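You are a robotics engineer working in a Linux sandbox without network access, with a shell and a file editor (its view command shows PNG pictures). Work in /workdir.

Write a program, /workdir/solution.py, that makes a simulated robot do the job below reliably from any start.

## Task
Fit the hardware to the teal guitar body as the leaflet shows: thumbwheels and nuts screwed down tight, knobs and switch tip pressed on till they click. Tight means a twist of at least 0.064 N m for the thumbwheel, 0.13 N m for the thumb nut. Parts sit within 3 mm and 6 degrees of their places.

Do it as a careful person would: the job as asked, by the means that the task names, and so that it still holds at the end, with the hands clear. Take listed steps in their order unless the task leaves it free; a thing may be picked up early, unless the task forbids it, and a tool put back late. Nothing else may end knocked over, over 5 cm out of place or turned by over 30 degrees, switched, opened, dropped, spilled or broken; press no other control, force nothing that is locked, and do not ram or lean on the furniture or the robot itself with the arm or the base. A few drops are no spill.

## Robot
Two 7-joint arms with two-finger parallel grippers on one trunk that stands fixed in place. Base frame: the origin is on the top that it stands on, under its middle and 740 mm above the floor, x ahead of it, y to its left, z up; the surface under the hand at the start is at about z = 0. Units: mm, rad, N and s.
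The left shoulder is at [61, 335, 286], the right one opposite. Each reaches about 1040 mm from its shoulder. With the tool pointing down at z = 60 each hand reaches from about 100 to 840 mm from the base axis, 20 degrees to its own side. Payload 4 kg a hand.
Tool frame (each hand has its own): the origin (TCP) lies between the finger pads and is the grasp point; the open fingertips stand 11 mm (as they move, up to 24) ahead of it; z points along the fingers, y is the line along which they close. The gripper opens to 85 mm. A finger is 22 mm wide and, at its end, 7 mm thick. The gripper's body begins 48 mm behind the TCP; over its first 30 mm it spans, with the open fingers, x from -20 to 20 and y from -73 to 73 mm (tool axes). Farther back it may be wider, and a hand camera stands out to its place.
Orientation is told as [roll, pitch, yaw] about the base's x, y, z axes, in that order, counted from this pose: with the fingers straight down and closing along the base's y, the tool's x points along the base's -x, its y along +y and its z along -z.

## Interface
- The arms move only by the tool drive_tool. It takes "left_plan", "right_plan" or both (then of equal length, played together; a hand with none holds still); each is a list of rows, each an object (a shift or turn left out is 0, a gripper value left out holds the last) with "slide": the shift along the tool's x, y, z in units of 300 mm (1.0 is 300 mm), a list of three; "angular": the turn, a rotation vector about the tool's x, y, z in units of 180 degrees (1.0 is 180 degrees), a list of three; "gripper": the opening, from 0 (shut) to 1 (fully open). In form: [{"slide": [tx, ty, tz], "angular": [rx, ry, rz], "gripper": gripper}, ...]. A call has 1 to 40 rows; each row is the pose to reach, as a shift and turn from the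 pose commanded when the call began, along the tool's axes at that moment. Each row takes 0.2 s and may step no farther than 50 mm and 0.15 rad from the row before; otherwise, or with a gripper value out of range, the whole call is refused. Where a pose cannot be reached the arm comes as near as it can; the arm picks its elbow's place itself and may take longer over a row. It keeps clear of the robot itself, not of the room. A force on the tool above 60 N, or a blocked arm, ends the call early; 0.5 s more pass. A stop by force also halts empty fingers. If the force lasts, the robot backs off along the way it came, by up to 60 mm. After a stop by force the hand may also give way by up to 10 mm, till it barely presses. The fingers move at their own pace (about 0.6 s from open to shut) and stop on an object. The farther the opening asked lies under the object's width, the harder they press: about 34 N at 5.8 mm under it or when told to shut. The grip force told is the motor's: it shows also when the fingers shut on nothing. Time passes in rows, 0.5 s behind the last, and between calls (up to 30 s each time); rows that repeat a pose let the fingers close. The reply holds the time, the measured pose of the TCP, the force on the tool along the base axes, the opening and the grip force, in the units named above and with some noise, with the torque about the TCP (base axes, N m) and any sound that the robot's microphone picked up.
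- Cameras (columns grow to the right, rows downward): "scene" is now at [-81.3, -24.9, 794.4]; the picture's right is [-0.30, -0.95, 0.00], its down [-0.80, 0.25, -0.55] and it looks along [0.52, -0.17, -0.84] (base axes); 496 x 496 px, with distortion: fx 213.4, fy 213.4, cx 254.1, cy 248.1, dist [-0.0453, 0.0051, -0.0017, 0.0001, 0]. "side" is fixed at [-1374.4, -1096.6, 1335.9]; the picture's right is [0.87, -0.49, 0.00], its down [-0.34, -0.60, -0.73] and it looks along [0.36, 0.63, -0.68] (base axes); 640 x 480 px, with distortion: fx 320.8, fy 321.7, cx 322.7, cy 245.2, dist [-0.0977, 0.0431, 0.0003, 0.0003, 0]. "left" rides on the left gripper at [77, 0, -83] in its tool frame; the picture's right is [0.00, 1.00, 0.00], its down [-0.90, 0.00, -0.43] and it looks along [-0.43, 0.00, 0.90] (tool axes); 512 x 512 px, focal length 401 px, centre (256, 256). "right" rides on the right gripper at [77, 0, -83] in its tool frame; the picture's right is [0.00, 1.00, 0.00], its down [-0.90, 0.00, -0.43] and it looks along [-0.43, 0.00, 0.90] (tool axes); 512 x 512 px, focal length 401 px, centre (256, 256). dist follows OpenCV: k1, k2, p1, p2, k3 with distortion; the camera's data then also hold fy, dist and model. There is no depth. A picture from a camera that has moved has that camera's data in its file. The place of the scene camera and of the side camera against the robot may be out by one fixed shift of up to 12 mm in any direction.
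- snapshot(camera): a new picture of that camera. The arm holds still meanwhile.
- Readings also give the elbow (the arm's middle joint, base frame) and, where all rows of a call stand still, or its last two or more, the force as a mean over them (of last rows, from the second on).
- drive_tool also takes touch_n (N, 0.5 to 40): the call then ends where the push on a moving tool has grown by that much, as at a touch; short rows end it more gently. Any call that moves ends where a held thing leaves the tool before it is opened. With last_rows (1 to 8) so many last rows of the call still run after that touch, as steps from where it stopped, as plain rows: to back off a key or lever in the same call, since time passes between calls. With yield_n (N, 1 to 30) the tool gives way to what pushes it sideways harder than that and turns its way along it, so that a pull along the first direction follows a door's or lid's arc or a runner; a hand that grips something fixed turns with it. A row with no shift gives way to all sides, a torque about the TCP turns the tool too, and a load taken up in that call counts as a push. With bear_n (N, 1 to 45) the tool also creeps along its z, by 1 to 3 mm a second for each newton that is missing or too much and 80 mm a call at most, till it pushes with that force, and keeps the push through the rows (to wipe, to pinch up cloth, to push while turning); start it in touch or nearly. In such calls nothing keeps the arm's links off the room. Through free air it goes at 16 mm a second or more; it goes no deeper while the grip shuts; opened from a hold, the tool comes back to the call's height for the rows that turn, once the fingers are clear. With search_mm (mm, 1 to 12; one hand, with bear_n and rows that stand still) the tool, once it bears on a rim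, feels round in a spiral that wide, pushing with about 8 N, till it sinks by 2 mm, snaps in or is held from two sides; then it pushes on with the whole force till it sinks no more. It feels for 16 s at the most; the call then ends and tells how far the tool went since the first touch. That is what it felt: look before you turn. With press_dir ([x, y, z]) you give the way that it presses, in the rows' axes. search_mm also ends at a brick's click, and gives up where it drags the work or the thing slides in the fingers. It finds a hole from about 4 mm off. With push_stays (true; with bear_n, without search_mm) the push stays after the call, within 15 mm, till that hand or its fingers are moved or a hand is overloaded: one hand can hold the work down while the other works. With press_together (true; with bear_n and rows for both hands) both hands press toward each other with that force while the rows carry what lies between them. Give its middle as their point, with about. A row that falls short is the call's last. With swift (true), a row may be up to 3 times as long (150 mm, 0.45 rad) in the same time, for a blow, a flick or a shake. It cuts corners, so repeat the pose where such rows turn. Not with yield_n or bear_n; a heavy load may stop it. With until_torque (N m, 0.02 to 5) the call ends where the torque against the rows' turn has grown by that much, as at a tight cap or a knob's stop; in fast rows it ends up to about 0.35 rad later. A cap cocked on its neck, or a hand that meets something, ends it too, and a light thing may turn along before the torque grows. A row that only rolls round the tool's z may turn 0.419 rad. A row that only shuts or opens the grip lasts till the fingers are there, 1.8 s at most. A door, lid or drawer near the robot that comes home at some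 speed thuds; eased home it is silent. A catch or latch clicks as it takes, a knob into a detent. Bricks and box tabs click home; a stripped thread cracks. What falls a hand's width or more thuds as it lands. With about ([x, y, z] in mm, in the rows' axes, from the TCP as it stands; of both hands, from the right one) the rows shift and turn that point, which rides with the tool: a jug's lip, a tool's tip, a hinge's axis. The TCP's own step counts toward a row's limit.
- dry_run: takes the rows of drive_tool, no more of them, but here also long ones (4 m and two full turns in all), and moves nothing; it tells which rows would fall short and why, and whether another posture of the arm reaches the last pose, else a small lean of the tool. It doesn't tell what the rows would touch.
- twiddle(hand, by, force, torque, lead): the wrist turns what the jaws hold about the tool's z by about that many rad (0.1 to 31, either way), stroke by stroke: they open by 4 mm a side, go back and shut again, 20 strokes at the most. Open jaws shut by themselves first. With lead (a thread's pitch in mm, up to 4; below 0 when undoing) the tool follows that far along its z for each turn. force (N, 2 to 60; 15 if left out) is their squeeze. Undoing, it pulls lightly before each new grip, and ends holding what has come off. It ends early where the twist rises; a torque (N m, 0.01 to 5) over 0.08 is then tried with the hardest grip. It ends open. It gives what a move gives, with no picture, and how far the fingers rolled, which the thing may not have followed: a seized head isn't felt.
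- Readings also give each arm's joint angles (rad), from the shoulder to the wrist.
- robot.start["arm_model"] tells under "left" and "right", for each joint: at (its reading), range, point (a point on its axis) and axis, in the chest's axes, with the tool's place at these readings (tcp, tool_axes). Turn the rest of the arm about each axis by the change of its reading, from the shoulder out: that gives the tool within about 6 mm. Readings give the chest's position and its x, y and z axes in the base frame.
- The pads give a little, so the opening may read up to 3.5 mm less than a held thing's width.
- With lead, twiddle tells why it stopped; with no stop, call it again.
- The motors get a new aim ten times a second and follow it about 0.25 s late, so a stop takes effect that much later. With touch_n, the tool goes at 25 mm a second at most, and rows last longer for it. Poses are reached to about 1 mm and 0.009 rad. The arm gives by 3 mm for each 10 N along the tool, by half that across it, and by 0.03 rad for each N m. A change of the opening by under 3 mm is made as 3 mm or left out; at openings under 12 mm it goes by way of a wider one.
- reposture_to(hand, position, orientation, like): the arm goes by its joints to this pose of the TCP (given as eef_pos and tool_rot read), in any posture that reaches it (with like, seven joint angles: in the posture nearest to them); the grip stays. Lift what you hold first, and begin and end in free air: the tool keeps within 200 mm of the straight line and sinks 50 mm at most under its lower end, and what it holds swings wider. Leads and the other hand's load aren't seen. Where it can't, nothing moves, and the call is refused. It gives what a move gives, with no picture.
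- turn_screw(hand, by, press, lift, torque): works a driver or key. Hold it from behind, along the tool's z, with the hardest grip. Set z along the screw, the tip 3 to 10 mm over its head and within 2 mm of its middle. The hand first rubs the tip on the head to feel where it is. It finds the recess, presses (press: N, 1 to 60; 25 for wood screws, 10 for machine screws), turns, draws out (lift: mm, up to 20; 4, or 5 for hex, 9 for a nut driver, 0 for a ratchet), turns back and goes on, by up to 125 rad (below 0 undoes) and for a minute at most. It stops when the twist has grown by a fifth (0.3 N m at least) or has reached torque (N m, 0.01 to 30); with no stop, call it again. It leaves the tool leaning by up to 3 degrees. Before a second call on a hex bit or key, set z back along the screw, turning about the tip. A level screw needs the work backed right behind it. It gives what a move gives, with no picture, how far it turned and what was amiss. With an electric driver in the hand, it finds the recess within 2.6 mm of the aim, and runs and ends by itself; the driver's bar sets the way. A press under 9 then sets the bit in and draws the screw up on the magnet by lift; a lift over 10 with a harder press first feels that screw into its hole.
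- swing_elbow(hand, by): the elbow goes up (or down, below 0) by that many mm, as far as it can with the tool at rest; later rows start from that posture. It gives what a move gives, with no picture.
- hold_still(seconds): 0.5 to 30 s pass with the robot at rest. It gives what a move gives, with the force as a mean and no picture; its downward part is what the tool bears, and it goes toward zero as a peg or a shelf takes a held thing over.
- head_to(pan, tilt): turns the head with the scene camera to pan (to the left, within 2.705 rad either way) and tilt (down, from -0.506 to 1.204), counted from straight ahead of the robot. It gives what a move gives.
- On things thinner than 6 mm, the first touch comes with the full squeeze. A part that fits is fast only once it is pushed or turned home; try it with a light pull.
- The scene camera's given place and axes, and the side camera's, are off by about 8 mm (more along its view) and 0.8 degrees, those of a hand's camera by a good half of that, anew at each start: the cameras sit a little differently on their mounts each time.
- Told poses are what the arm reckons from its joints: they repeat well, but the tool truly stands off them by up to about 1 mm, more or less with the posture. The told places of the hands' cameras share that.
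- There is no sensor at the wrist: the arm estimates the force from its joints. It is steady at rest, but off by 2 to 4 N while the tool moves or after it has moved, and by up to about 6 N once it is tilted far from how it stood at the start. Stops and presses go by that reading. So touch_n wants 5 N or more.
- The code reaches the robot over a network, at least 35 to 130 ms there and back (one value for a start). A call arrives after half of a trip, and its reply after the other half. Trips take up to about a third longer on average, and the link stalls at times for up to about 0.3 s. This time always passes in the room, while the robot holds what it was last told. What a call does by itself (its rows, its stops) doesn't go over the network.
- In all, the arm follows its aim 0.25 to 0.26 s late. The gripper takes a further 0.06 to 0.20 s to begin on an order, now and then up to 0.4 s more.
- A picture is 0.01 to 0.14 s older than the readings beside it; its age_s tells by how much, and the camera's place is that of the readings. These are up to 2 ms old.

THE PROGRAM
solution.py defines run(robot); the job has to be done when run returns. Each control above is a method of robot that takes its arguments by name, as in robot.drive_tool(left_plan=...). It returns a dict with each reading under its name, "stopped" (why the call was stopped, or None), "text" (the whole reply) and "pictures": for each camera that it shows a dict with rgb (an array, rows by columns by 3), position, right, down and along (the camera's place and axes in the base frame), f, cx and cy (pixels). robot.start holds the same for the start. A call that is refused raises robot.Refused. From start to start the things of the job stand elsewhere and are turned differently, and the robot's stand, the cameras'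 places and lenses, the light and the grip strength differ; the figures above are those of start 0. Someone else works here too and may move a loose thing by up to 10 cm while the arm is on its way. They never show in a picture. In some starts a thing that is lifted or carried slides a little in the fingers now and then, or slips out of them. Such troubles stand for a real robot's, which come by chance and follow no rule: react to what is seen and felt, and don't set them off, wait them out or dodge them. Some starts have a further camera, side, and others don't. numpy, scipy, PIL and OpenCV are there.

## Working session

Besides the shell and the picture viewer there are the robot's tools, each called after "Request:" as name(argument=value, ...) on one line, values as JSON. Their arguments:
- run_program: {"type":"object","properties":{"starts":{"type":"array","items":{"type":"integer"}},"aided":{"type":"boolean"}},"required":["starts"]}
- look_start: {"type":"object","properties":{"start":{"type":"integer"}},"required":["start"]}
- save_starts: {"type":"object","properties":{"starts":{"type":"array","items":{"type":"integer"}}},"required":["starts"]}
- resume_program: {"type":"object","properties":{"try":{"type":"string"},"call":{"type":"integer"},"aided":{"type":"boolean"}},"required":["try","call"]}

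Start 0 reads:
time: 0.0
left_eef_pos: [447.0, 106.5, 319.3]
left_tool_rot: [0.0, 0.0, 0.0]
left_contact_force: [0.0, 0.0, 0.0]
left_moment: [0.0, 0.0, 0.0]
left_gripper_width: 85.2
left_grip_force: 0.0
left_joint angles: [0.206, 0.372, -0.466, 1.4, 0.166, 1.408, 2.47]
left_elbow: [208.0, 305.0, 679.0]
right_eef_pos: [525.8, -303.6, 268.9]
right_tool_rot: [0.0, -0.002, 0.0]
right_contact_force: [0.0, 0.0, 0.0]
right_moment: [0.0, 0.0, 0.0]
right_gripper_width: 85.2
right_grip_force: 0.1
right_joint angles: [-0.538, 0.604, -1.021, 1.445, 0.517, 1.379, 2.641]
right_elbow: [257.0, -457.0, 635.0]
chest position: [-0.0, 0.0, 285.8]
chest axes: [[1.0, 0.0, 0.0], [0.0, 1.0, 0.0], [0.0, 0.0, 1.0]]
head pan, tilt: [-0.307, 0.991]
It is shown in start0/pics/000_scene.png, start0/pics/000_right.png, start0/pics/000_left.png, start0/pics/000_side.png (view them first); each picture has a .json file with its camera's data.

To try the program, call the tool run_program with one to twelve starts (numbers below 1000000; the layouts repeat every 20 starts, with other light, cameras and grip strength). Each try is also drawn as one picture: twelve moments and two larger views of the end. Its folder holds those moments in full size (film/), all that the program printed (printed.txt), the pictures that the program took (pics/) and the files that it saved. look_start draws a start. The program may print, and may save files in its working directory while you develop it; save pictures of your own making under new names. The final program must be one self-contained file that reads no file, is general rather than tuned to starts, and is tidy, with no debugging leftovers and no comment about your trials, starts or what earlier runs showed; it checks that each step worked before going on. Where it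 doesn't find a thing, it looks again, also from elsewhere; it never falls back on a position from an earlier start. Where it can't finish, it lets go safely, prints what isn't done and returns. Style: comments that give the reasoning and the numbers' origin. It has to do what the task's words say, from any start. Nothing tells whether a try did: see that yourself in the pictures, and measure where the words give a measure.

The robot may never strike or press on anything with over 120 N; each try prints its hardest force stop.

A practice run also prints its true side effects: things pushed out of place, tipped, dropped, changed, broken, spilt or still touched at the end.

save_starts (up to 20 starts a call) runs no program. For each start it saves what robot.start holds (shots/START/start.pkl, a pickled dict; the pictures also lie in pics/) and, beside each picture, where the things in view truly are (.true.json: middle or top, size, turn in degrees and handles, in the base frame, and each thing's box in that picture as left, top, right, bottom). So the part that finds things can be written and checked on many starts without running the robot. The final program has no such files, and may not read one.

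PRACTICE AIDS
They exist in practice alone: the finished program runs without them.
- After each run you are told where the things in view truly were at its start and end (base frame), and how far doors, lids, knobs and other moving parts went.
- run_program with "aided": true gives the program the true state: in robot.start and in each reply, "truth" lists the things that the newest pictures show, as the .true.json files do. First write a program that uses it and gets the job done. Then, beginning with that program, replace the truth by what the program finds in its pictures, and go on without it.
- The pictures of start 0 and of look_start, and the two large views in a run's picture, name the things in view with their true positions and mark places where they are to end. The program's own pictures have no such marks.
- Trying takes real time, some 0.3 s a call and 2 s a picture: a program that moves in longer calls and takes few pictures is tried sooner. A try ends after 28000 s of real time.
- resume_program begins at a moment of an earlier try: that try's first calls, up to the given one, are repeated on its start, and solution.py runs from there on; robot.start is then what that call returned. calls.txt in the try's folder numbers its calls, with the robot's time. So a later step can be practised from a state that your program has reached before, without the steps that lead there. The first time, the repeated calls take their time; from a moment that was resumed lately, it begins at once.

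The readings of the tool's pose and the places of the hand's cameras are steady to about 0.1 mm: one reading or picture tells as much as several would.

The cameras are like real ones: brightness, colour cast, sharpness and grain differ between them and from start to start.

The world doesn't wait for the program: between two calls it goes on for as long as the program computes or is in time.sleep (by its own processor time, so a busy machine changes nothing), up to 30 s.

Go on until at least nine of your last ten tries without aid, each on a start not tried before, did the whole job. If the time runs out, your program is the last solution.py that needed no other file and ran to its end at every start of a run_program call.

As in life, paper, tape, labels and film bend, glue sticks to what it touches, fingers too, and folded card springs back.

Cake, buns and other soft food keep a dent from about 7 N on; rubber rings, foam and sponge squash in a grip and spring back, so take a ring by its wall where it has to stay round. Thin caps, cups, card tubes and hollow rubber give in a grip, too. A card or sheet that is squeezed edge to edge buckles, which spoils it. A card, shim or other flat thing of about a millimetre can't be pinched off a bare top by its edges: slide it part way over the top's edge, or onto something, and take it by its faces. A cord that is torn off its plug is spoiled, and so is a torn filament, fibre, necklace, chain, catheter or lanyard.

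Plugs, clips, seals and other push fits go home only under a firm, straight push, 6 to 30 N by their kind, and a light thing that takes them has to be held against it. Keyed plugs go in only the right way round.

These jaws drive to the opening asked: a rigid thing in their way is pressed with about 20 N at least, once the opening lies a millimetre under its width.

```bash
cd /workdir; ls -laR . | head -60; nproc; free -g; python3 -V; python3 -c "import cv2, numpy, scipy; print(cv2.__version__, numpy.__version__, scipy.__version__)"; pip list 2>/dev/null
```

```text
.:
total 16
drwxr-xr-x  4 agent agent 4096 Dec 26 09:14 .
drwxr-xr-x 22 root  root  4096 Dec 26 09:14 ..
drwxr-xr-x  2 agent agent 4096 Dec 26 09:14 pics
drwxr-xr-x  3 agent agent 4096 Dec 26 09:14 start0

./pics:
total 8
drwxr-xr-x 2 agent agent 4096 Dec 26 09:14 .
drwxr-xr-x 4 agent agent 4096 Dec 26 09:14 ..

./start0:
total 12
drwxr-xr-x 3 agent agent 4096 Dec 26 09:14 .
drwxr-xr-x 4 agent agent 4096 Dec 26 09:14 ..
drwxr-xr-x 2 agent agent 4096 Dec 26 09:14 pics

./start0/pics:
total 1428
drwxr-xr-x 2 agent agent   4096 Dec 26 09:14 .
drwxr-xr-x 3 agent agent   4096 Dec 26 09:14 ..
-rw-r--r-- 1 agent agent    189 Jan  1  1970 000_left.json
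-rw-r--r-- 1 agent agent 342480 Jan  1  1970 000_left.png
-rw-r--r-- 1 agent agent    194 Jan  1  1970 000_right.json
-rw-r--r-- 1 agent agent 295651 Jan  1  1970 000_right.png
-rw-r--r-- 1 agent agent    273 Jan  1  1970 000_scene.json
-rw-r--r-- 1 agent agent 343092 Jan  1  1970 000_scene.png
-rw-r--r-- 1 agent agent    277 Jan  1  1970 000_side.json
-rw-r--r-- 1 agent agent 447594 Jan  1  1970 000_side.png
2
               total        used        free      shared  buff/cache   available
Mem:               3           0           3           0           0           3
Swap:              0           0           0
Python 3.13.15
4.12.0 2.3.5 1.16.1
```

View /workdir/start0/pics/000_scene.png

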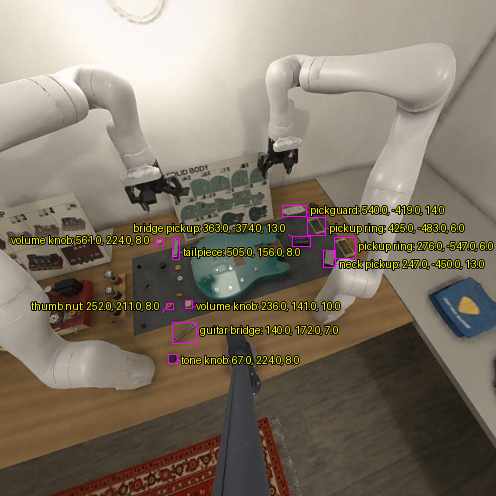

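View /workdir/start0/pics/000_right.png

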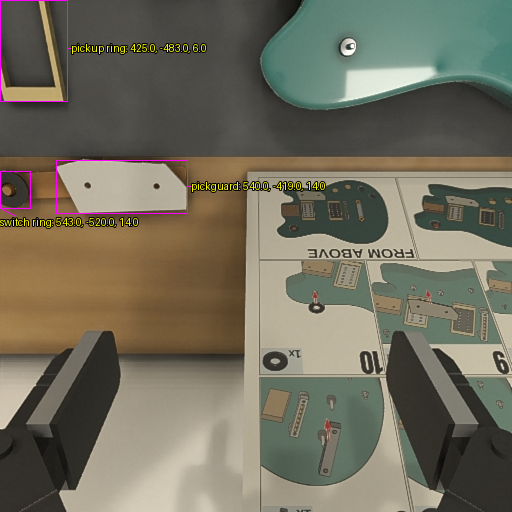

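View /workdir/start0/pics/000_left.png

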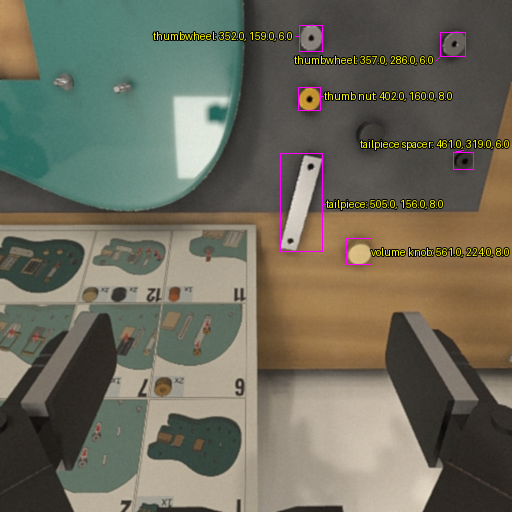

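View /workdir/start0/pics/000_side.png

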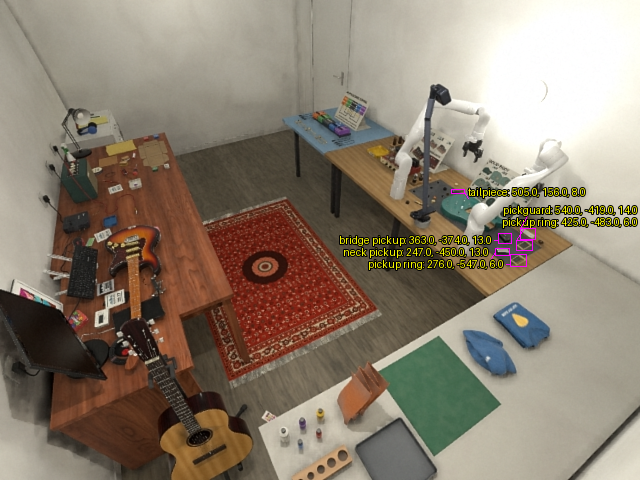

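Request:
save_starts(starts=[0,1,2,3,4,5,6,7,8,9,10,11,12,13,14,15,16,17,18,19])

```text
shots/0: start.pkl, pics/000_scene.true.json, pics/000_right.true.json, pics/000_left.true.json, pics/000_side.true.json
shots/1: start.pkl, pics/000_scene.true.json, pics/000_right.true.json, pics/000_left.true.json, pics/000_side.true.json
shots/2: start.pkl, pics/000_scene.true.json, pics/000_right.true.json, pics/000_left.true.json, pics/000_side.true.json
shots/3: start.pkl, pics/000_scene.true.json, pics/000_right.true.json, pics/000_left.true.json, pics/000_side.true.json
shots/4: start.pkl, pics/000_scene.true.json, pics/000_right.true.json, pics/000_left.true.json, pics/000_side.true.json
shots/5: start.pkl, pics/000_scene.true.json, pics/000_right.true.json, pics/000_left.true.json, pics/000_side.true.json
shots/6: start.pkl, pics/000_scene.true.json, pics/000_right.true.json, pics/000_left.true.json, pics/000_side.true.json
shots/7: start.pkl, pics/000_scene.true.json, pics/000_right.true.json, pics/000_left.true.json, pics/000_side.true.json
shots/8: start.pkl, pics/000_scene.true.json, pics/000_right.true.json, pics/000_left.true.json, pics/000_side.true.json
shots/9: start.pkl, pics/000_scene.true.json, pics/000_right.true.json, pics/000_left.true.json, pics/000_side.true.json
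shots/10: start.pkl, pics/000_scene.true.json, pics/000_right.true.json, pics/000_left.true.json, pics/000_side.true.json
shots/11: start.pkl, pics/000_scene.true.json, pics/000_right.true.json, pics/000_left.true.json, pics/000_side.true.json
shots/12: start.pkl, pics/000_scene.true.json, pics/000_right.true.json, pics/000_left.true.json, pics/000_side.true.json
shots/13: start.pkl, pics/000_scene.true.json, pics/000_right.true.json, pics/000_left.true.json, pics/000_side.true.json
shots/14: start.pkl, pics/000_scene.true.json, pics/000_right.true.json, pics/000_left.true.json, pics/000_side.true.json
shots/15: start.pkl, pics/000_scene.true.json, pics/000_right.true.json, pics/000_left.true.json, pics/000_side.true.json
shots/16: start.pkl, pics/000_scene.true.json, pics/000_right.true.json, pics/000_left.true.json, pics/000_side.true.json
shots/17: start.pkl, pics/000_scene.true.json, pics/000_right.true.json, pics/000_left.true.json, pics/000_side.true.json
shots/18: start.pkl, pics/000_scene.true.json, pics/000_right.true.json, pics/000_left.true.json, pics/000_side.true.json
shots/19: start.pkl, pics/000_scene.true.json, pics/000_right.true.json, pics/000_left.true.json, pics/000_side.true.json
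```

```bash
cd /workdir; cat start0/pics/*.json; ls -R shots | head -40
```

```text
{"position": [370.3, 106.1, 402.3], "right": [0.0005, 1.0, -0.001], "down": [0.9029, 0.0, 0.4299], "along": [0.4299, -0.0012, -0.9029], "f": 401.2, "cx": 256.0, "cy": 256.0, "age_s": 0.027}{"position": [449.0, -303.8, 352.0], "right": [0.0002, 1.0, -0.0011], "down": [0.9023, 0.0003, 0.4311], "along": [0.4311, -0.0011, -0.9023], "f": 401.2, "cx": 256.0, "cy": 256.0, "age_s": 0.036}{"position": [-81.3, -24.9, 794.4], "right": [-0.302, -0.9533, 0.0], "down": [-0.7975, 0.2527, -0.5479], "along": [0.5223, -0.1655, -0.8366], "f": 213.4, "cx": 254.1, "cy": 248.1, "fy": 213.4, "dist": [-0.0453, 0.0051, -0.0017, 0.0001, 0], "model": "radial", "age_s": 0.03}{"position": [-1374.4, -1096.6, 1335.9], "right": [0.8704, -0.4923, 0.0], "down": [-0.3367, -0.5954, -0.7294], "along": [0.3591, 0.6349, -0.684], "f": 320.8, "cx": 322.7, "cy": 245.2, "fy": 321.7, "dist": [-0.0977, 0.0431, 0.0003, 0.0003, 0], "model": "radial", "age_s": 0.032}shots:
0
1
10
11
12
13
14
15
16
17
18
19
2
3
4
5
6
7
8
9

shots/0:
pics
start.pkl

shots/0/pics:
000_left.json
000_left.png
000_left.true.json
000_right.json
000_right.png
000_right.true.json
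000_scene.json
000_scene.png
000_scene.true.json
000_side.json
000_side.png
000_side.true.json
```

```bash
cd /workdir; for c in scene left right side; do echo == $c; cat shots/0/pics/000_$c.true.json; echo; done; python3 -c "
import pickle
s=pickle.load(open('shots/0/start.pkl','rb'))
for k,v in s.items():
    if k=='pictures':
        for c,p in v.items(): print(c,{a:(b if a!='rgb' else b.shape) for a,b in p.items()})
    else: print(k,repr(v))
"
```

```text
== scene
{"time_s": 0.0, "things": [{"name": "tailpiece spacer", "centre": [461.0, 319.0, 6.0], "size": [16.0, 16.0, 8.0], "yaw": -39.0, "tilt": 0, "foot_top_z": [2.0, 10.0]}, {"name": "guitar bridge", "centre": [140.0, 172.0, 7.0], "size": [14.0, 88.0, 13.0], "yaw": 22.0, "tilt": 0, "foot_top_z": [0.0, 13.0], "box": [172, 322, 196, 343]}, {"name": "tailpiece", "centre": [505.0, 156.0, 8.0], "size": [18.0, 102.0, 12.0], "yaw": -102.0, "tilt": 0, "foot_top_z": [2.0, 14.0], "box": [172, 238, 179, 259]}, {"name": "neck pickup", "centre": [247.0, -450.0, 13.0], "size": [38.0, 70.0, 22.0], "yaw": 56.0, "tilt": 0, "foot_top_z": [2.0, 24.0], "box": [323, 250, 335, 267]}, {"name": "pickup ring", "centre": [276.0, -547.0, 6.0], "size": [48.0, 92.0, 8.0], "yaw": -90.0, "tilt": 0, "foot_top_z": [2.0, 10.0], "box": [334, 237, 355, 258]}, {"name": "bridge pickup", "centre": [363.0, -374.0, 13.0], "size": [38.0, 70.0, 22.0], "yaw": -17.0, "tilt": 0, "foot_top_z": [2.0, 24.0], "box": [292, 236, 310, 246]}, {"name": "pickup ring", "centre": [425.0, -483.0, 6.0], "size": [48.0, 92.0, 8.0], "yaw": 90.0, "tilt": 0, "foot_top_z": [2.0, 10.0], "box": [307, 217, 325, 235]}, {"name": "pickguard", "centre": [540.0, -419.0, 14.0], "size": [110.0, 47.0, 3.0], "yaw": -88.0, "tilt": 0, "foot_top_z": [12.0, 15.0], "box": [282, 205, 306, 216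]}, {"name": "switch ring", "centre": [543.0, -520.0, 14.0], "size": [33.0, 33.0, 3.0], "yaw": -88.0, "tilt": 0, "foot_top_z": [12.0, 15.0]}, {"name": "thumbwheel", "centre": [352.0, 159.0, 6.0], "size": [19.0, 19.0, 8.0], "yaw": -35.0, "tilt": 0, "foot_top_z": [2.0, 10.0]}, {"name": "thumbwheel", "centre": [357.0, 286.0, 6.0], "size": [19.0, 19.0, 8.0], "yaw": 158.0, "tilt": 0, "foot_top_z": [2.0, 10.0]}, {"name": "thumb nut", "centre": [252.0, 211.0, 8.0], "size": [19.0, 19.0, 12.0], "yaw": -153.0, "tilt": 0, "foot_top_z": [2.0, 14.0], "box": [166, 303, 173, 309]}, {"name": "thumb nut", "centre": [402.0, 160.0, 8.0], "size": [19.0, 19.0, 12.0], "yaw": -138.0, "tilt": 0, "foot_top_z": [2.0, 14.0]}, {"name": "volume knob", "centre": [236.0, 141.0, 10.0], "size": [25.0, 25.0, 16.0], "yaw": 156.0, "tilt": 0, "foot_top_z": [2.0, 18.0], "box": [185, 300, 192, 308]}, {"name": "volume knob", "centre": [561.0, 224.0, 8.0], "size": [25.0, 25.0, 16.0], "yaw": 147.0, "tilt": 0, "foot_top_z": [0.0, 16.0], "box": [156, 239, 163, 245]}, {"name": "tone knob", "centre": [67.0, 224.0, 8.0], "size": [25.0, 25.0, 16.0], "yaw": 11.0, "tilt": 0, "foot_top_z": [0.0, 16.0], "box": [168, 354, 177, 363]}]}
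== left
{"time_s": 0.0, "things": [{"name": "tailpiece spacer", "centre": [461.0, 319.0, 6.0], "size": [16.0, 16.0, 8.0], "yaw": -39.0, "tilt": 0, "foot_top_z": [2.0, 10.0], "box": [453, 152, 473, 169]}, {"name": "guitar bridge", "centre": [140.0, 172.0, 7.0], "size": [14.0, 88.0, 13.0], "yaw": 22.0, "tilt": 0, "foot_top_z": [0.0, 13.0]}, {"name": "tailpiece", "centre": [505.0, 156.0, 8.0], "size": [18.0, 102.0, 12.0], "yaw": -102.0, "tilt": 0, "foot_top_z": [2.0, 14.0], "box": [280, 153, 322, 251]}, {"name": "neck pickup", "centre": [247.0, -450.0, 13.0], "size": [38.0, 70.0, 22.0], "yaw": 56.0, "tilt": 0, "foot_top_z": [2.0, 24.0]}, {"name": "pickup ring", "centre": [276.0, -547.0, 6.0], "size": [48.0, 92.0, 8.0], "yaw": -90.0, "tilt": 0, "foot_top_z": [2.0, 10.0]}, {"name": "bridge pickup", "centre": [363.0, -374.0, 13.0], "size": [38.0, 70.0, 22.0], "yaw": -17.0, "tilt": 0, "foot_top_z": [2.0, 24.0]}, {"name": "pickup ring", "centre": [425.0, -483.0, 6.0], "size": [48.0, 92.0, 8.0], "yaw": 90.0, "tilt": 0, "foot_top_z": [2.0, 10.0]}, {"name": "pickguard", "centre": [540.0, -419.0, 14.0], "size": [110.0, 47.0, 3.0], "yaw": -88.0, "tilt": 0, "foot_top_z": [12.0, 15.0]}, {"name": "switch ring", "centre": [543.0, -520.0, 14.0], "size": [33.0, 33.0, 3.0], "yaw": -88.0, "tilt": 0, "foot_top_z": [12.0, 15.0]}, {"name": "thumbwheel", "centre": [352.0, 159.0, 6.0], "size": [19.0, 19.0, 8.0], "yaw": -35.0, "tilt": 0, "foot_top_z": [2.0, 10.0], "box": [299, 25, 322, 51]}, {"name": "thumbwheel", "centre": [357.0, 286.0, 6.0], "size": [19.0, 19.0, 8.0], "yaw": 158.0, "tilt": 0, "foot_top_z": [2.0, 10.0], "box": [440, 32, 465, 56]}, {"name": "thumb nut", "centre": [252.0, 211.0, 8.0], "size": [19.0, 19.0, 12.0], "yaw": -153.0, "tilt": 0, "foot_top_z": [2.0, 14.0]}, {"name": "thumb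 nut", "centre": [402.0, 160.0, 8.0], "size": [19.0, 19.0, 12.0], "yaw": -138.0, "tilt": 0, "foot_top_z": [2.0, 14.0], "box": [298, 87, 320, 110]}, {"name": "volume knob", "centre": [236.0, 141.0, 10.0], "size": [25.0, 25.0, 16.0], "yaw": 156.0, "tilt": 0, "foot_top_z": [2.0, 18.0]}, {"name": "volume knob", "centre": [561.0, 224.0, 8.0], "size": [25.0, 25.0, 16.0], "yaw": 147.0, "tilt": 0, "foot_top_z": [0.0, 16.0], "box": [346, 238, 371, 264]}, {"name": "tone knob", "centre": [67.0, 224.0, 8.0], "size": [25.0, 25.0, 16.0], "yaw": 11.0, "tilt": 0, "foot_top_z": [0.0, 16.0]}]}
== right
{"time_s": 0.0, "things": [{"name": "tailpiece spacer", "centre": [461.0, 319.0, 6.0], "size": [16.0, 16.0, 8.0], "yaw": -39.0, "tilt": 0, "foot_top_z": [2.0, 10.0]}, {"name": "guitar bridge", "centre": [140.0, 172.0, 7.0], "size": [14.0, 88.0, 13.0], "yaw": 22.0, "tilt": 0, "foot_top_z": [0.0, 13.0]}, {"name": "tailpiece", "centre": [505.0, 156.0, 8.0], "size": [18.0, 102.0, 12.0], "yaw": -102.0, "tilt": 0, "foot_top_z": [2.0, 14.0]}, {"name": "neck pickup", "centre": [247.0, -450.0, 13.0], "size": [38.0, 70.0, 22.0], "yaw": 56.0, "tilt": 0, "foot_top_z": [2.0, 24.0]}, {"name": "pickup ring", "centre": [276.0, -547.0, 6.0], "size": [48.0, 92.0, 8.0], "yaw": -90.0, "tilt": 0, "foot_top_z": [2.0, 10.0]}, {"name": "bridge pickup", "centre": [363.0, -374.0, 13.0], "size": [38.0, 70.0, 22.0], "yaw": -17.0, "tilt": 0, "foot_top_z": [2.0, 24.0]}, {"name": "pickup ring", "centre": [425.0, -483.0, 6.0], "size": [48.0, 92.0, 8.0], "yaw": 90.0, "tilt": 0, "foot_top_z": [2.0, 10.0], "box": [0, 0, 67, 101]}, {"name": "pickguard", "centre": [540.0, -419.0, 14.0], "size": [110.0, 47.0, 3.0], "yaw": -88.0, "tilt": 0, "foot_top_z": [12.0, 15.0], "box": [56, 160, 187, 213]}, {"name": "switch ring", "centre":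 [543.0, -520.0, 14.0], "size": [33.0, 33.0, 3.0], "yaw": -88.0, "tilt": 0, "foot_top_z": [12.0, 15.0], "box": [0, 171, 30, 208]}, {"name": "thumbwheel", "centre": [352.0, 159.0, 6.0], "size": [19.0, 19.0, 8.0], "yaw": -35.0, "tilt": 0, "foot_top_z": [2.0, 10.0]}, {"name": "thumbwheel", "centre": [357.0, 286.0, 6.0], "size": [19.0, 19.0, 8.0], "yaw": 158.0, "tilt": 0, "foot_top_z": [2.0, 10.0]}, {"name": "thumb nut", "centre": [252.0, 211.0, 8.0], "size": [19.0, 19.0, 12.0], "yaw": -153.0, "tilt": 0, "foot_top_z": [2.0, 14.0]}, {"name": "thumb nut", "centre": [402.0, 160.0, 8.0], "size": [19.0, 19.0, 12.0], "yaw": -138.0, "tilt": 0, "foot_top_z": [2.0, 14.0]}, {"name": "volume knob", "centre": [236.0, 141.0, 10.0], "size": [25.0, 25.0, 16.0], "yaw": 156.0, "tilt": 0, "foot_top_z": [2.0, 18.0]}, {"name": "volume knob", "centre": [561.0, 224.0, 8.0], "size": [25.0, 25.0, 16.0], "yaw": 147.0, "tilt": 0, "foot_top_z": [0.0, 16.0]}, {"name": "tone knob", "centre": [67.0, 224.0, 8.0], "size": [25.0, 25.0, 16.0], "yaw": 11.0, "tilt": 0, "foot_top_z": [0.0, 16.0]}]}
== side
{"time_s": 0.0, "things": [{"name": "tailpiece spacer", "centre": [461.0, 319.0, 6.0], "size": [16.0, 16.0, 8.0], "yaw": -39.0, "tilt": 0, "foot_top_z": [2.0, 10.0]}, {"name": "guitar bridge", "centre": [140.0, 172.0, 7.0], "size": [14.0, 88.0, 13.0], "yaw": 22.0, "tilt": 0, "foot_top_z": [0.0, 13.0]}, {"name": "tailpiece", "centre": [505.0, 156.0, 8.0], "size": [18.0, 102.0, 12.0], "yaw": -102.0, "tilt": 0, "foot_top_z": [2.0, 14.0], "box": [451, 189, 464, 193]}, {"name": "neck pickup", "centre": [247.0, -450.0, 13.0], "size": [38.0, 70.0, 22.0], "yaw": 56.0, "tilt": 0, "foot_top_z": [2.0, 24.0], "box": [495, 248, 509, 255]}, {"name": "pickup ring", "centre": [276.0, -547.0, 6.0], "size": [48.0, 92.0, 8.0],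 "yaw": -90.0, "tilt": 0, "foot_top_z": [2.0, 10.0], "box": [510, 254, 526, 266]}, {"name": "bridge pickup", "centre": [363.0, -374.0, 13.0], "size": [38.0, 70.0, 22.0], "yaw": -17.0, "tilt": 0, "foot_top_z": [2.0, 24.0], "box": [498, 233, 511, 243]}, {"name": "pickup ring", "centre": [425.0, -483.0, 6.0], "size": [48.0, 92.0, 8.0], "yaw": 90.0, "tilt": 0, "foot_top_z": [2.0, 10.0], "box": [516, 240, 532, 250]}, {"name": "pickguard", "centre": [540.0, -419.0, 14.0], "size": [110.0, 47.0, 3.0], "yaw": -88.0, "tilt": 0, "foot_top_z": [12.0, 15.0], "box": [520, 228, 535, 239]}, {"name": "switch ring", "centre": [543.0, -520.0, 14.0], "size": [33.0, 33.0, 3.0], "yaw": -88.0, "tilt": 0, "foot_top_z": [12.0, 15.0]}, {"name": "thumbwheel", "centre": [352.0, 159.0, 6.0], "size": [19.0, 19.0, 8.0], "yaw": -35.0, "tilt": 0, "foot_top_z": [2.0, 10.0]}, {"name": "thumbwheel", "centre": [357.0, 286.0, 6.0], "size": [19.0, 19.0, 8.0], "yaw": 158.0, "tilt": 0, "foot_top_z": [2.0, 10.0]}, {"name": "thumb nut", "centre": [252.0, 211.0, 8.0], "size": [19.0, 19.0, 12.0], "yaw": -153.0, "tilt": 0, "foot_top_z": [2.0, 14.0]}, {"name": "thumb nut", "centre": [402.0, 160.0, 8.0], "size": [19.0, 19.0, 12.0], "yaw": -138.0, "tilt": 0, "foot_top_z": [2.0, 14.0]}, {"name": "volume knob", "centre": [236.0, 141.0, 10.0], "size": [25.0, 25.0, 16.0], "yaw": 156.0, "tilt": 0, "foot_top_z": [2.0, 18.0]}, {"name": "volume knob", "centre": [561.0, 224.0, 8.0], "size": [25.0, 25.0, 16.0], "yaw": 147.0, "tilt": 0, "foot_top_z": [0.0, 16.0]}, {"name": "tone knob", "centre": [67.0, 224.0, 8.0], "size": [25.0, 25.0, 16.0], "yaw": 11.0, "tilt": 0, "foot_top_z": [0.0, 16.0]}]}
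stopped None
text 'time: 0.0\nleft_eef_pos: [447.0, 106.5, 319.3]\nleft_tool_rot: [0.0, 0.0, 0.0]\nleft_contact_force: [0.0, 0.0, 0.0]\nleft_moment: [0.0, 0.0, 0.0]\nleft_gripper_width: 85.2\nleft_grip_force: 0.0\nleft_joint angles: [0.206, 0.372, -0.466, 1.4, 0.166, 1.408, 2.47]\nleft_elbow: [208.0, 305.0, 679.0]\nright_eef_pos: [525.8, -303.6, 268.9]\nright_tool_rot: [0.0, -0.002, 0.0]\nright_contact_force: [0.0, 0.0, 0.0]\nright_moment: [0.0, 0.0, 0.0]\nright_gripper_width: 85.2\nright_grip_force: 0.1\nright_joint angles: [-0.538, 0.604, -1.021, 1.445, 0.517, 1.379, 2.641]\nright_elbow: [257.0, -457.0, 635.0]\nchest position: [-0.0, 0.0, 285.8]\nchest axes: [[1.0, 0.0, 0.0], [0.0, 1.0, 0.0], [0.0, 0.0, 1.0]]\nhead pan, tilt: [-0.307, 0.991]'
time 0.0
left_eef_pos [447.0, 106.5, 319.3]
left_tool_rot [0.0, 0.0, 0.0]
left_contact_force [0.0, 0.0, 0.0]
left_moment [0.0, 0.0, 0.0]
left_gripper_width 85.2
left_grip_force 0.0
left_joint angles [0.206, 0.372, -0.466, 1.4, 0.166, 1.408, 2.47]
left_elbow [208.0, 305.0, 679.0]
right_eef_pos [525.8, -303.6, 268.9]
right_tool_rot [0.0, -0.002, 0.0]
right_contact_force [0.0, 0.0, 0.0]
right_moment [0.0, 0.0, 0.0]
right_gripper_width 85.2
right_grip_force 0.1
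right_joint angles [-0.538, 0.604, -1.021, 1.445, 0.517, 1.379, 2.641]
right_elbow [257.0, -457.0, 635.0]
chest position [-0.0, 0.0, 285.8]
chest axes [[1.0, 0.0, 0.0], [0.0, 1.0, 0.0], [0.0, 0.0, 1.0]]
head pan, tilt [-0.307, 0.991]
scene {'position': array([-81.3, -24.9, 794.4]), 'right': array([-0.302 , -0.9533,  0.    ]), 'down': array([-0.7975,  0.2527, -0.5479]), 'along': array([ 0.5223, -0.1655, -0.8366]), 'f': 213.4, 'cx': 254.1, 'cy': 248.1, 'fy': 213.4, 'dist': array([-0.0453,  0.0051, -0.0017,  0.0001,  0.    ]), 'model': 'radial', 'age_s': 0.03, 'rgb': (496, 496, 3)}
right {'position': array([ 449. , -303.8,  352. ]), 'right': array([ 2.0e-04,  1.0e+00, -1.1e-03]), 'down': array([9.023e-01, 3.000e-04, 4.311e-01]), 'along': array([ 0.4311, -0.0011, -0.9023]), 'f': 401.2, 'cx': 256.0, 'cy': 256.0, 'age_s': 0.036, 'rgb': (512, 512, 3)}
left {'position': array([370.3, 106.1, 402.3]), 'right': array([ 5.e-04,  1.e+00, -1.e-03]), 'down': array([0.9029, 0.    , 0.4299]), 'along': array([ 0.4299, -0.0012, -0.9029]), 'f': 401.2, 'cx': 256.0, 'cy': 256.0, 'age_s': 0.027, 'rgb': (512, 512, 3)}
side {'position': array([-1374.4, -1096.6,  1335.9]), 'right': array([ 0.8704, -0.4923,  0.    ]), 'down': array([-0.3367, -0.5954, -0.7294]), 'along': array([ 0.3591,  0.6349, -0.684 ]), 'f': 320.8, 'cx': 322.7, 'cy': 245.2, 'fy': 321.7, 'dist': array([-0.0977,  0.0431,  0.0003,  0.0003,  0.    ]), 'model': 'radial', 'age_s': 0.032, 'rgb': (480, 640, 3)}
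arm_model {'left': {'at': [0.20665, 0.37228, -0.46618, 1.40045, 0.16616, 1.40796, 2.46999], 'range': [[-3.05433, 3.05433], [-2.19911, 2.19911], [-3.05433, 3.05433], [0.03491, 2.53073], [-3.05433, 3.05433], [-2.04204, 2.04204], [-3.05433, 3.05433]], 'point': [[60.0, 330.0, -128.3], [61.1, 335.3, 0.0], [137.3, 325.8, 196.0], [208.4, 305.1, 393.0], [365.6, 172.0, 360.3], [447.2, 106.8, 343.1], [447.1, 106.6, 175.6]], 'axis': [[0.0, 0.0, -1.0], [0.2051, 0.9787, 0.0], [0.3559, -0.0746, 0.9315], [0.593, 0.7884, -0.1635], [0.7722, -0.6144, -0.1622], [0.6226, 0.7825, -0.0003], [-0.0003, -0.0001, -1.0]], 'slides': [False, False, False, False, False, False, False], 'tcp': [447.0, 106.6, 33.6], 'tool_axes': [[-1.0, 0.0004, 0.0003], [0.0004, 1.0, -0.0001], [-0.0003, -0.0001, -1.0]]}, 'right': {'at': [-0.53791, 0.60388, -1.02137, 1.44443, 0.51662, 1.37811, 2.64016], 'range': [[-3.05433, 3.05433], [-2.19911, 2.19911], [-3.05433, 3.05433], [0.03491, 2.53073], [-3.05433, 3.05433], [-2.04204, 2.04204], [-3.05433, 3.05433]], 'point': [[60.0, -330.0, -128.3], [57.2, -334.6, 0.0], [156.6, -401.3, 173.2], [257.0, -457.3, 349.5], [434.3, -353.9, 312.9], [525.5, -303.8, 292.7], [525.6, -303.7, 125.3]], 'axis': [[0.0, 0.0, 1.0], [0.5123, 0.8588, 0.0], [-0.4876, 0.2909, -0.8232], [-0.3354, 0.8081, 0.4843], [-0.8611, -0.4715, 0.1904], [-0.4804, 0.877, -0.0008], [-0.0013, 0.0002, 1.0]], 'slides': [False, False, False, False, False, False, False], 'tcp': [525.8, -303.7, -16.8], 'tool_axes': [[-1.0, 0.0004, -0.0013], [0.0004, 1.0, -0.0002], [0.0013, -0.0002, -1.0]]}}
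```

```bash
cd /workdir; mkdir -p dev/v; cat > dev/mont.py <<'E'
import sys, cv2, numpy as np
def mont(files, out, cols=4, size=None, labels=None):
    ims=[cv2.imread(f) if isinstance(f,str) else f for f in files]
    if size: ims=[cv2.resize(i,(size,int(size*i.shape[0]/i.shape[1])),interpolation=cv2.INTER_AREA if size<i.shape[1] else cv2.INTER_CUBIC) for i in ims]
    h=max(i.shape[0] for i in ims); w=max(i.shape[1] for i in ims)
    rows=(len(ims)+cols-1)//cols
    M=np.zeros((rows*h,cols*w,3),np.uint8)
    for k,i in enumerate(ims):
        i=i.copy()
        if labels: cv2.putText(i,str(labels[k]),(3,14),0,0.45,(0,255,255),1)
        M[k//cols*h:k//cols*h+i.shape[0],k%cols*w:k%cols*w+i.shape[1]]=i
    cv2.imwrite(out,M)
if __name__=='__main__':
    import os
    mont(sys.argv[4:],sys.argv[1],int(sys.argv[2]),int(sys.argv[3]) or None,[os.path.basename(f) for f in sys.argv[4:]])
E
python3 - <<'E'
import sys; sys.path.insert(0,'dev')
from mont import *
for a in (0,10):
    mont([cv2.imread(f'shots/{s}/pics/000_scene.png')[100:420] for s in range(a,a+10)],f'dev/v/scenes{a}.png',3,None,list(range(a,a+10)))
E
python3 - <<'E'
import json,glob,pickle
for s in range(20):
    T={}
    for f in glob.glob(f'/workdir/shots/{s}/pics/*.true.json'):
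        for t in json.load(open(f))['things']:
            T[(t['name'],tuple(t['centre']))]=t
    st=pickle.load(open(f'/workdir/shots/{s}/start.pkl','rb'))
    print(s,len(T),st['left_eef_pos'],st['right_eef_pos'],list(st['pictures']))
    print('   ','; '.join(f"{k[0]} {int(k[1][0])},{int(k[1][1])},{int(k[1][2])}" for k in sorted(T)))
E
```

```text
0 16 [447.0, 106.5, 319.3] [525.8, -303.6, 268.9] ['scene', 'right', 'left', 'side']
    bridge pickup 363,-374,13; guitar bridge 140,172,7; neck pickup 247,-450,13; pickguard 540,-419,14; pickup ring 276,-547,6; pickup ring 425,-483,6; switch ring 543,-520,14; tailpiece 505,156,8; tailpiece spacer 461,319,6; thumb nut 252,211,8; thumb nut 402,160,8; thumbwheel 352,159,6; thumbwheel 357,286,6; tone knob 67,224,8; volume knob 236,141,10; volume knob 561,224,8
1 16 [456.0, 58.8, 363.3] [437.7, -321.6, 291.4] ['scene', 'right', 'left', 'side']
    bridge pickup 92,-441,11; guitar bridge 440,170,9; neck pickup 271,-475,13; pickguard 416,-463,16; pickup ring 291,-402,6; pickup ring 573,-462,4; switch ring 399,-562,16; tailpiece 203,175,8; tailpiece spacer 337,274,6; thumb nut 522,266,7; thumb nut 587,180,6; thumbwheel 325,233,6; thumbwheel 349,329,6; tone knob 269,277,10; volume knob 260,329,10; volume knob 354,149,10
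2 16 [486.0, 243.3, 255.5] [441.8, -124.6, 303.8] ['scene', 'right', 'left', 'side']
    bridge pickup 408,-387,13; guitar bridge 380,436,9; neck pickup 254,-449,13; pickguard 483,-294,16; pickup ring 191,-336,6; pickup ring 598,-277,4; switch ring 483,-395,16; tailpiece 405,293,8; tailpiece spacer 399,245,6; thumb nut 141,143,6; thumb nut 560,406,6; thumbwheel 465,243,6; tone knob 316,253,10; tone knob 327,386,10; volume knob 223,296,10; volume knob 259,344,10
3 16 [486.6, 242.3, 255.7] [368.4, -76.1, 335.9] ['scene', 'right', 'left', 'side']
    bridge pickup 135,-242,11; guitar bridge 264,296,9; neck pickup 409,-336,13; pickguard 486,-312,16; pickup ring 207,-363,6; pickup ring 317,-252,6; switch ring 492,-413,16; tailpiece 365,261,8; tailpiece spacer 246,410,6; tailpiece spacer 484,308,6; thumb nut 239,368,8; thumb nut 584,337,6; thumbwheel 408,428,6; thumbwheel 481,253,6; volume knob 110,200,8; volume knob 526,331,9
4 16 [439.1, 135.7, 297.7] [474.1, -265.1, 341.6] ['scene', 'right', 'left', 'side']
    guitar bridge 392,194,9; leaflet 626,-100,133; neck pickup 401,-399,13; pickguard 492,-400,16; pickup ring 250,-410,6; pickup ring 630,-420,4; switch ring 493,-501,16; switch tip 317,323,8; tailpiece 486,157,8; thumb nut 290,260,8; thumb nut 567,180,6; thumbwheel 163,140,4; tone knob 102,128,8; tone knob 139,262,8; volume knob 445,243,10; volume knob 541,289,8
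5 16 [555.7, 415.5, 278.6] [449.8, -96.4, 263.8] ['scene', 'right', 'left', 'side']
    bridge pickup 309,-338,13; guitar bridge 349,248,9; leaflet 626,0,133; neck pickup 147,-251,11; pickguard 472,-322,16; pickup ring 292,-249,6; pickup ring 598,-279,4; switch ring 470,-423,16; tailpiece 505,240,8; thumb nut 290,418,8; thumb nut 429,375,8; thumbwheel 574,285,4; tone knob 345,353,10; tone knob 486,422,10; volume knob 104,241,8; volume knob 524,369,9
6 16 [435.5, 147.0, 293.9] [417.7, -192.2, 331.9] ['scene', 'right', 'left', 'side']
    bridge pickup 269,-528,13; guitar bridge 146,124,7; neck pickup 249,-378,13; pickguard 578,-402,14; pickup ring 415,-386,6; pickup ring 426,-499,6; switch ring 541,-496,14; tailpiece 629,220,6; tailpiece spacer 190,195,6; tailpiece spacer 477,304,6; thumb nut 168,254,6; thumb nut 511,160,8; thumbwheel 360,128,6; thumbwheel 521,226,5; volume knob 238,218,10; volume knob 328,288,10
7 16 [459.2, -23.9, 362.8] [380.9, -467.1, 343.7] ['scene', 'right', 'left', 'side']
    bridge pickup 409,-832,13; guitar bridge 329,-154,9; neck pickup 142,-638,11; pickguard 483,-694,16; pickup ring 251,-771,6; pickup ring 391,-659,6; tailpiece 109,-56,6; tailpiece spacer 520,-121,5; thumb nut 239,-46,8; thumb nut 330,40,8; thumbwheel 469,-85,6; thumbwheel 509,-47,6; tone knob 359,-54,10; tone knob 567,13,8; volume knob 117,-227,8; volume knob 450,-164,10
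8 16 [443.7, 122.8, 263.0] [381.3, -257.2, 356.2] ['scene', 'right', 'left', 'side']
    bridge pickup 200,-513,13; guitar bridge 154,211,8; neck pickup 196,-382,13; pickguard 518,-396,15; pickup ring 329,-472,6; pickup ring 504,-578,4; switch ring 564,-486,14; tailpiece 379,145,8; tailpiece spacer 560,144,4; thumb nut 466,213,8; thumb nut 508,204,8; thumbwheel 237,179,6; thumbwheel 285,196,6; tone knob 420,202,10; volume knob 104,44,8; volume knob 400,265,10
9 16 [514.1, 358.8, 298.3] [444.8, -116.4, 256.1] ['scene', 'right', 'left', 'side']
    bridge pickup 185,-444,13; guitar bridge 326,237,9; neck pickup 205,-269,13; pickguard 536,-291,15; pickup ring 379,-344,6; pickup ring 519,-474,5; switch ring 490,-380,17; tailpiece 483,271,8; tailpiece spacer 60,201,4; thumb nut 212,379,8; thumb nut 449,444,8; thumbwheel 264,439,6; thumbwheel 282,312,6; tone knob 107,213,8; volume knob 512,419,10; volume knob 551,362,8
10 16 [537.7, 84.6, 331.1] [445.2, -311.9, 302.8] ['scene', 'right', 'left', 'side']
    bridge pickup 149,-580,13; guitar bridge 246,96,9; neck pickup 182,-418,13; pickguard 476,-440,15; pickup ring 287,-418,6; pickup ring 363,-552,6; switch ring 481,-541,14; tailpiece 484,258,8; tailpiece spacer 158,229,6; thumb nut 15,270,6; thumb nut 95,70,6; thumbwheel 263,156,6; thumbwheel 321,102,6; tone knob 323,273,10; tone knob 431,152,10; volume knob 486,173,8
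11 16 [428.6, 166.2, 293.8] [483.8, -247.5, 323.4] ['scene', 'right', 'left', 'side']
    bridge pickup 127,-248,11; guitar bridge 505,425,8; neck pickup 287,-471,13; pickguard 388,-415,16; pickup ring 407,-303,6; pickup ring 570,-424,4; switch ring 424,-510,16; tailpiece 291,275,8; tailpiece spacer 83,119,4; tailpiece spacer 209,184,6; thumb nut 451,225,8; thumb nut 573,235,6; thumbwheel 221,376,6; tone knob 485,338,10; volume knob 397,290,10; volume knob 524,277,9
12 16 [459.2, -19.8, 363.0] [411.0, -581.0, 311.8] ['scene', 'right', 'left', 'side']
    bridge pickup 282,-574,13; guitar bridge 281,57,9; neck pickup 274,-695,13; pickguard 412,-600,16; pickup ring 101,-580,5; pickup ring 578,-583,4; switch ring 373,-694,16; tailpiece 74,126,6; tailpiece spacer 375,14,6; thumb nut 192,96,8; thumb nut 335,128,8; thumbwheel 15,-77,4; thumbwheel 334,-22,6; tone knob 243,151,10; volume knob 409,98,10; volume knob 423,-18,10
13 16 [542.1, 40.2, 291.9] [445.2, -312.1, 287.2] ['scene', 'right', 'left', 'side']
    guitar bridge 311,72,9; neck pickup 327,-629,13; pickguard 502,-483,16; pickup ring 92,-573,4; pickup ring 550,-699,4; switch ring 526,-581,16; switch tip 588,147,6; tailpiece 417,50,8; tailpiece spacer 481,215,6; thumb nut 421,232,8; thumb nut 582,93,6; thumbwheel 147,92,4; tone knob 362,190,10; tone knob 448,142,10; volume knob 211,228,10; volume knob 538,67,8
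14 16 [543.6, -20.3, 298.5] [480.6, -546.9, 286.1] ['scene', 'right', 'left', 'side']
    bridge pickup 163,-522,13; guitar bridge 113,116,8; neck pickup 220,-668,13; pickguard 423,-537,16; pickup ring 279,-522,6; pickup ring 304,-682,6; switch ring 434,-638,16; tailpiece 240,60,8; tailpiece spacer 39,215,4; tailpiece spacer 460,160,6; thumb nut 100,57,6; thumb nut 412,65,8; thumbwheel 362,194,6; tone knob 400,141,10; volume knob 172,56,10; volume knob 536,116,8
15 16 [495.1, 367.8, 294.4] [446.2, -109.8, 308.9] ['scene', 'right', 'left', 'side']
    bridge pickup 523,-455,13; guitar bridge 138,133,8; neck pickup 358,-341,13; pickguard 451,-273,16; pickup ring 197,-304,6; pickup ring 332,-476,5; switch ring 446,-374,16; tailpiece 177,334,8; tailpiece spacer 269,411,6; tailpiece spacer 425,376,6; thumb nut 257,355,8; thumb nut 521,262,7; thumbwheel 257,249,6; thumbwheel 461,315,6; volume knob 365,434,10; volume knob 448,248,10
16 16 [402.1, 222.9, 353.9] [373.1, -47.6, 331.7] ['scene', 'right', 'left', 'side']
    bridge pickup 138,-246,11; guitar bridge 177,235,8; neck pickup 386,-275,13; pickguard 483,-294,16; pickup ring 318,-398,6; pickup ring 658,-351,4; switch ring 483,-395,16; tailpiece 429,247,8; tailpiece spacer 325,433,6; tailpiece spacer 380,307,6; thumb nut 361,357,8; thumb nut 538,276,6; thumbwheel 152,337,4; tone knob 204,312,10; volume knob 302,248,10; volume knob 370,409,10
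17 16 [474.7, 375.5, 318.7] [374.4, -38.1, 285.2] ['scene', 'right', 'left', 'side']
    bridge pickup 295,-365,12; guitar bridge 177,434,8; neck pickup 490,-368,12; pickguard 441,-194,16; pickup ring 225,-226,6; pickup ring 629,-284,4; switch ring 477,-288,16; tailpiece 392,333,8; thumb nut 302,347,8; thumb nut 427,454,8; thumbwheel 136,295,4; thumbwheel 352,493,6; tone knob 528,379,9; tone knob 589,351,8; volume knob 372,427,10; volume knob 522,498,9
18 16 [364.9, 90.7, 333.4] [375.4, -265.8, 337.1] ['scene', 'right', 'left', 'side']
    bridge pickup 328,-355,13; guitar bridge 363,239,9; neck pickup 352,-534,13; pickguard 504,-389,16; pickup ring 211,-359,6; pickup ring 546,-573,5; switch ring 490,-489,16; tailpiece 82,167,6; tailpiece spacer 327,130,6; thumb nut 202,217,8; thumb nut 412,320,8; thumbwheel 510,142,6; thumbwheel 520,252,6; tone knob 148,283,8; volume knob 244,165,10; volume knob 338,328,10
19 16 [392.5, 435.4, 335.2] [375.2, -26.2, 273.5] ['scene', 'right', 'left', 'side']
    bridge pickup 141,-228,13; guitar bridge 88,449,7; neck pickup 339,-289,13; pickguard 411,-230,16; pickup ring 523,-410,4; pickup ring 593,-262,4; switch ring 409,-331,16; tailpiece 335,329,8; tailpiece spacer 322,413,6; thumb nut 229,350,8; thumb nut 428,383,8; thumbwheel 399,450,6; thumbwheel 476,341,4; tone knob 199,405,10; volume knob 2,196,8; volume knob 397,286,10
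```

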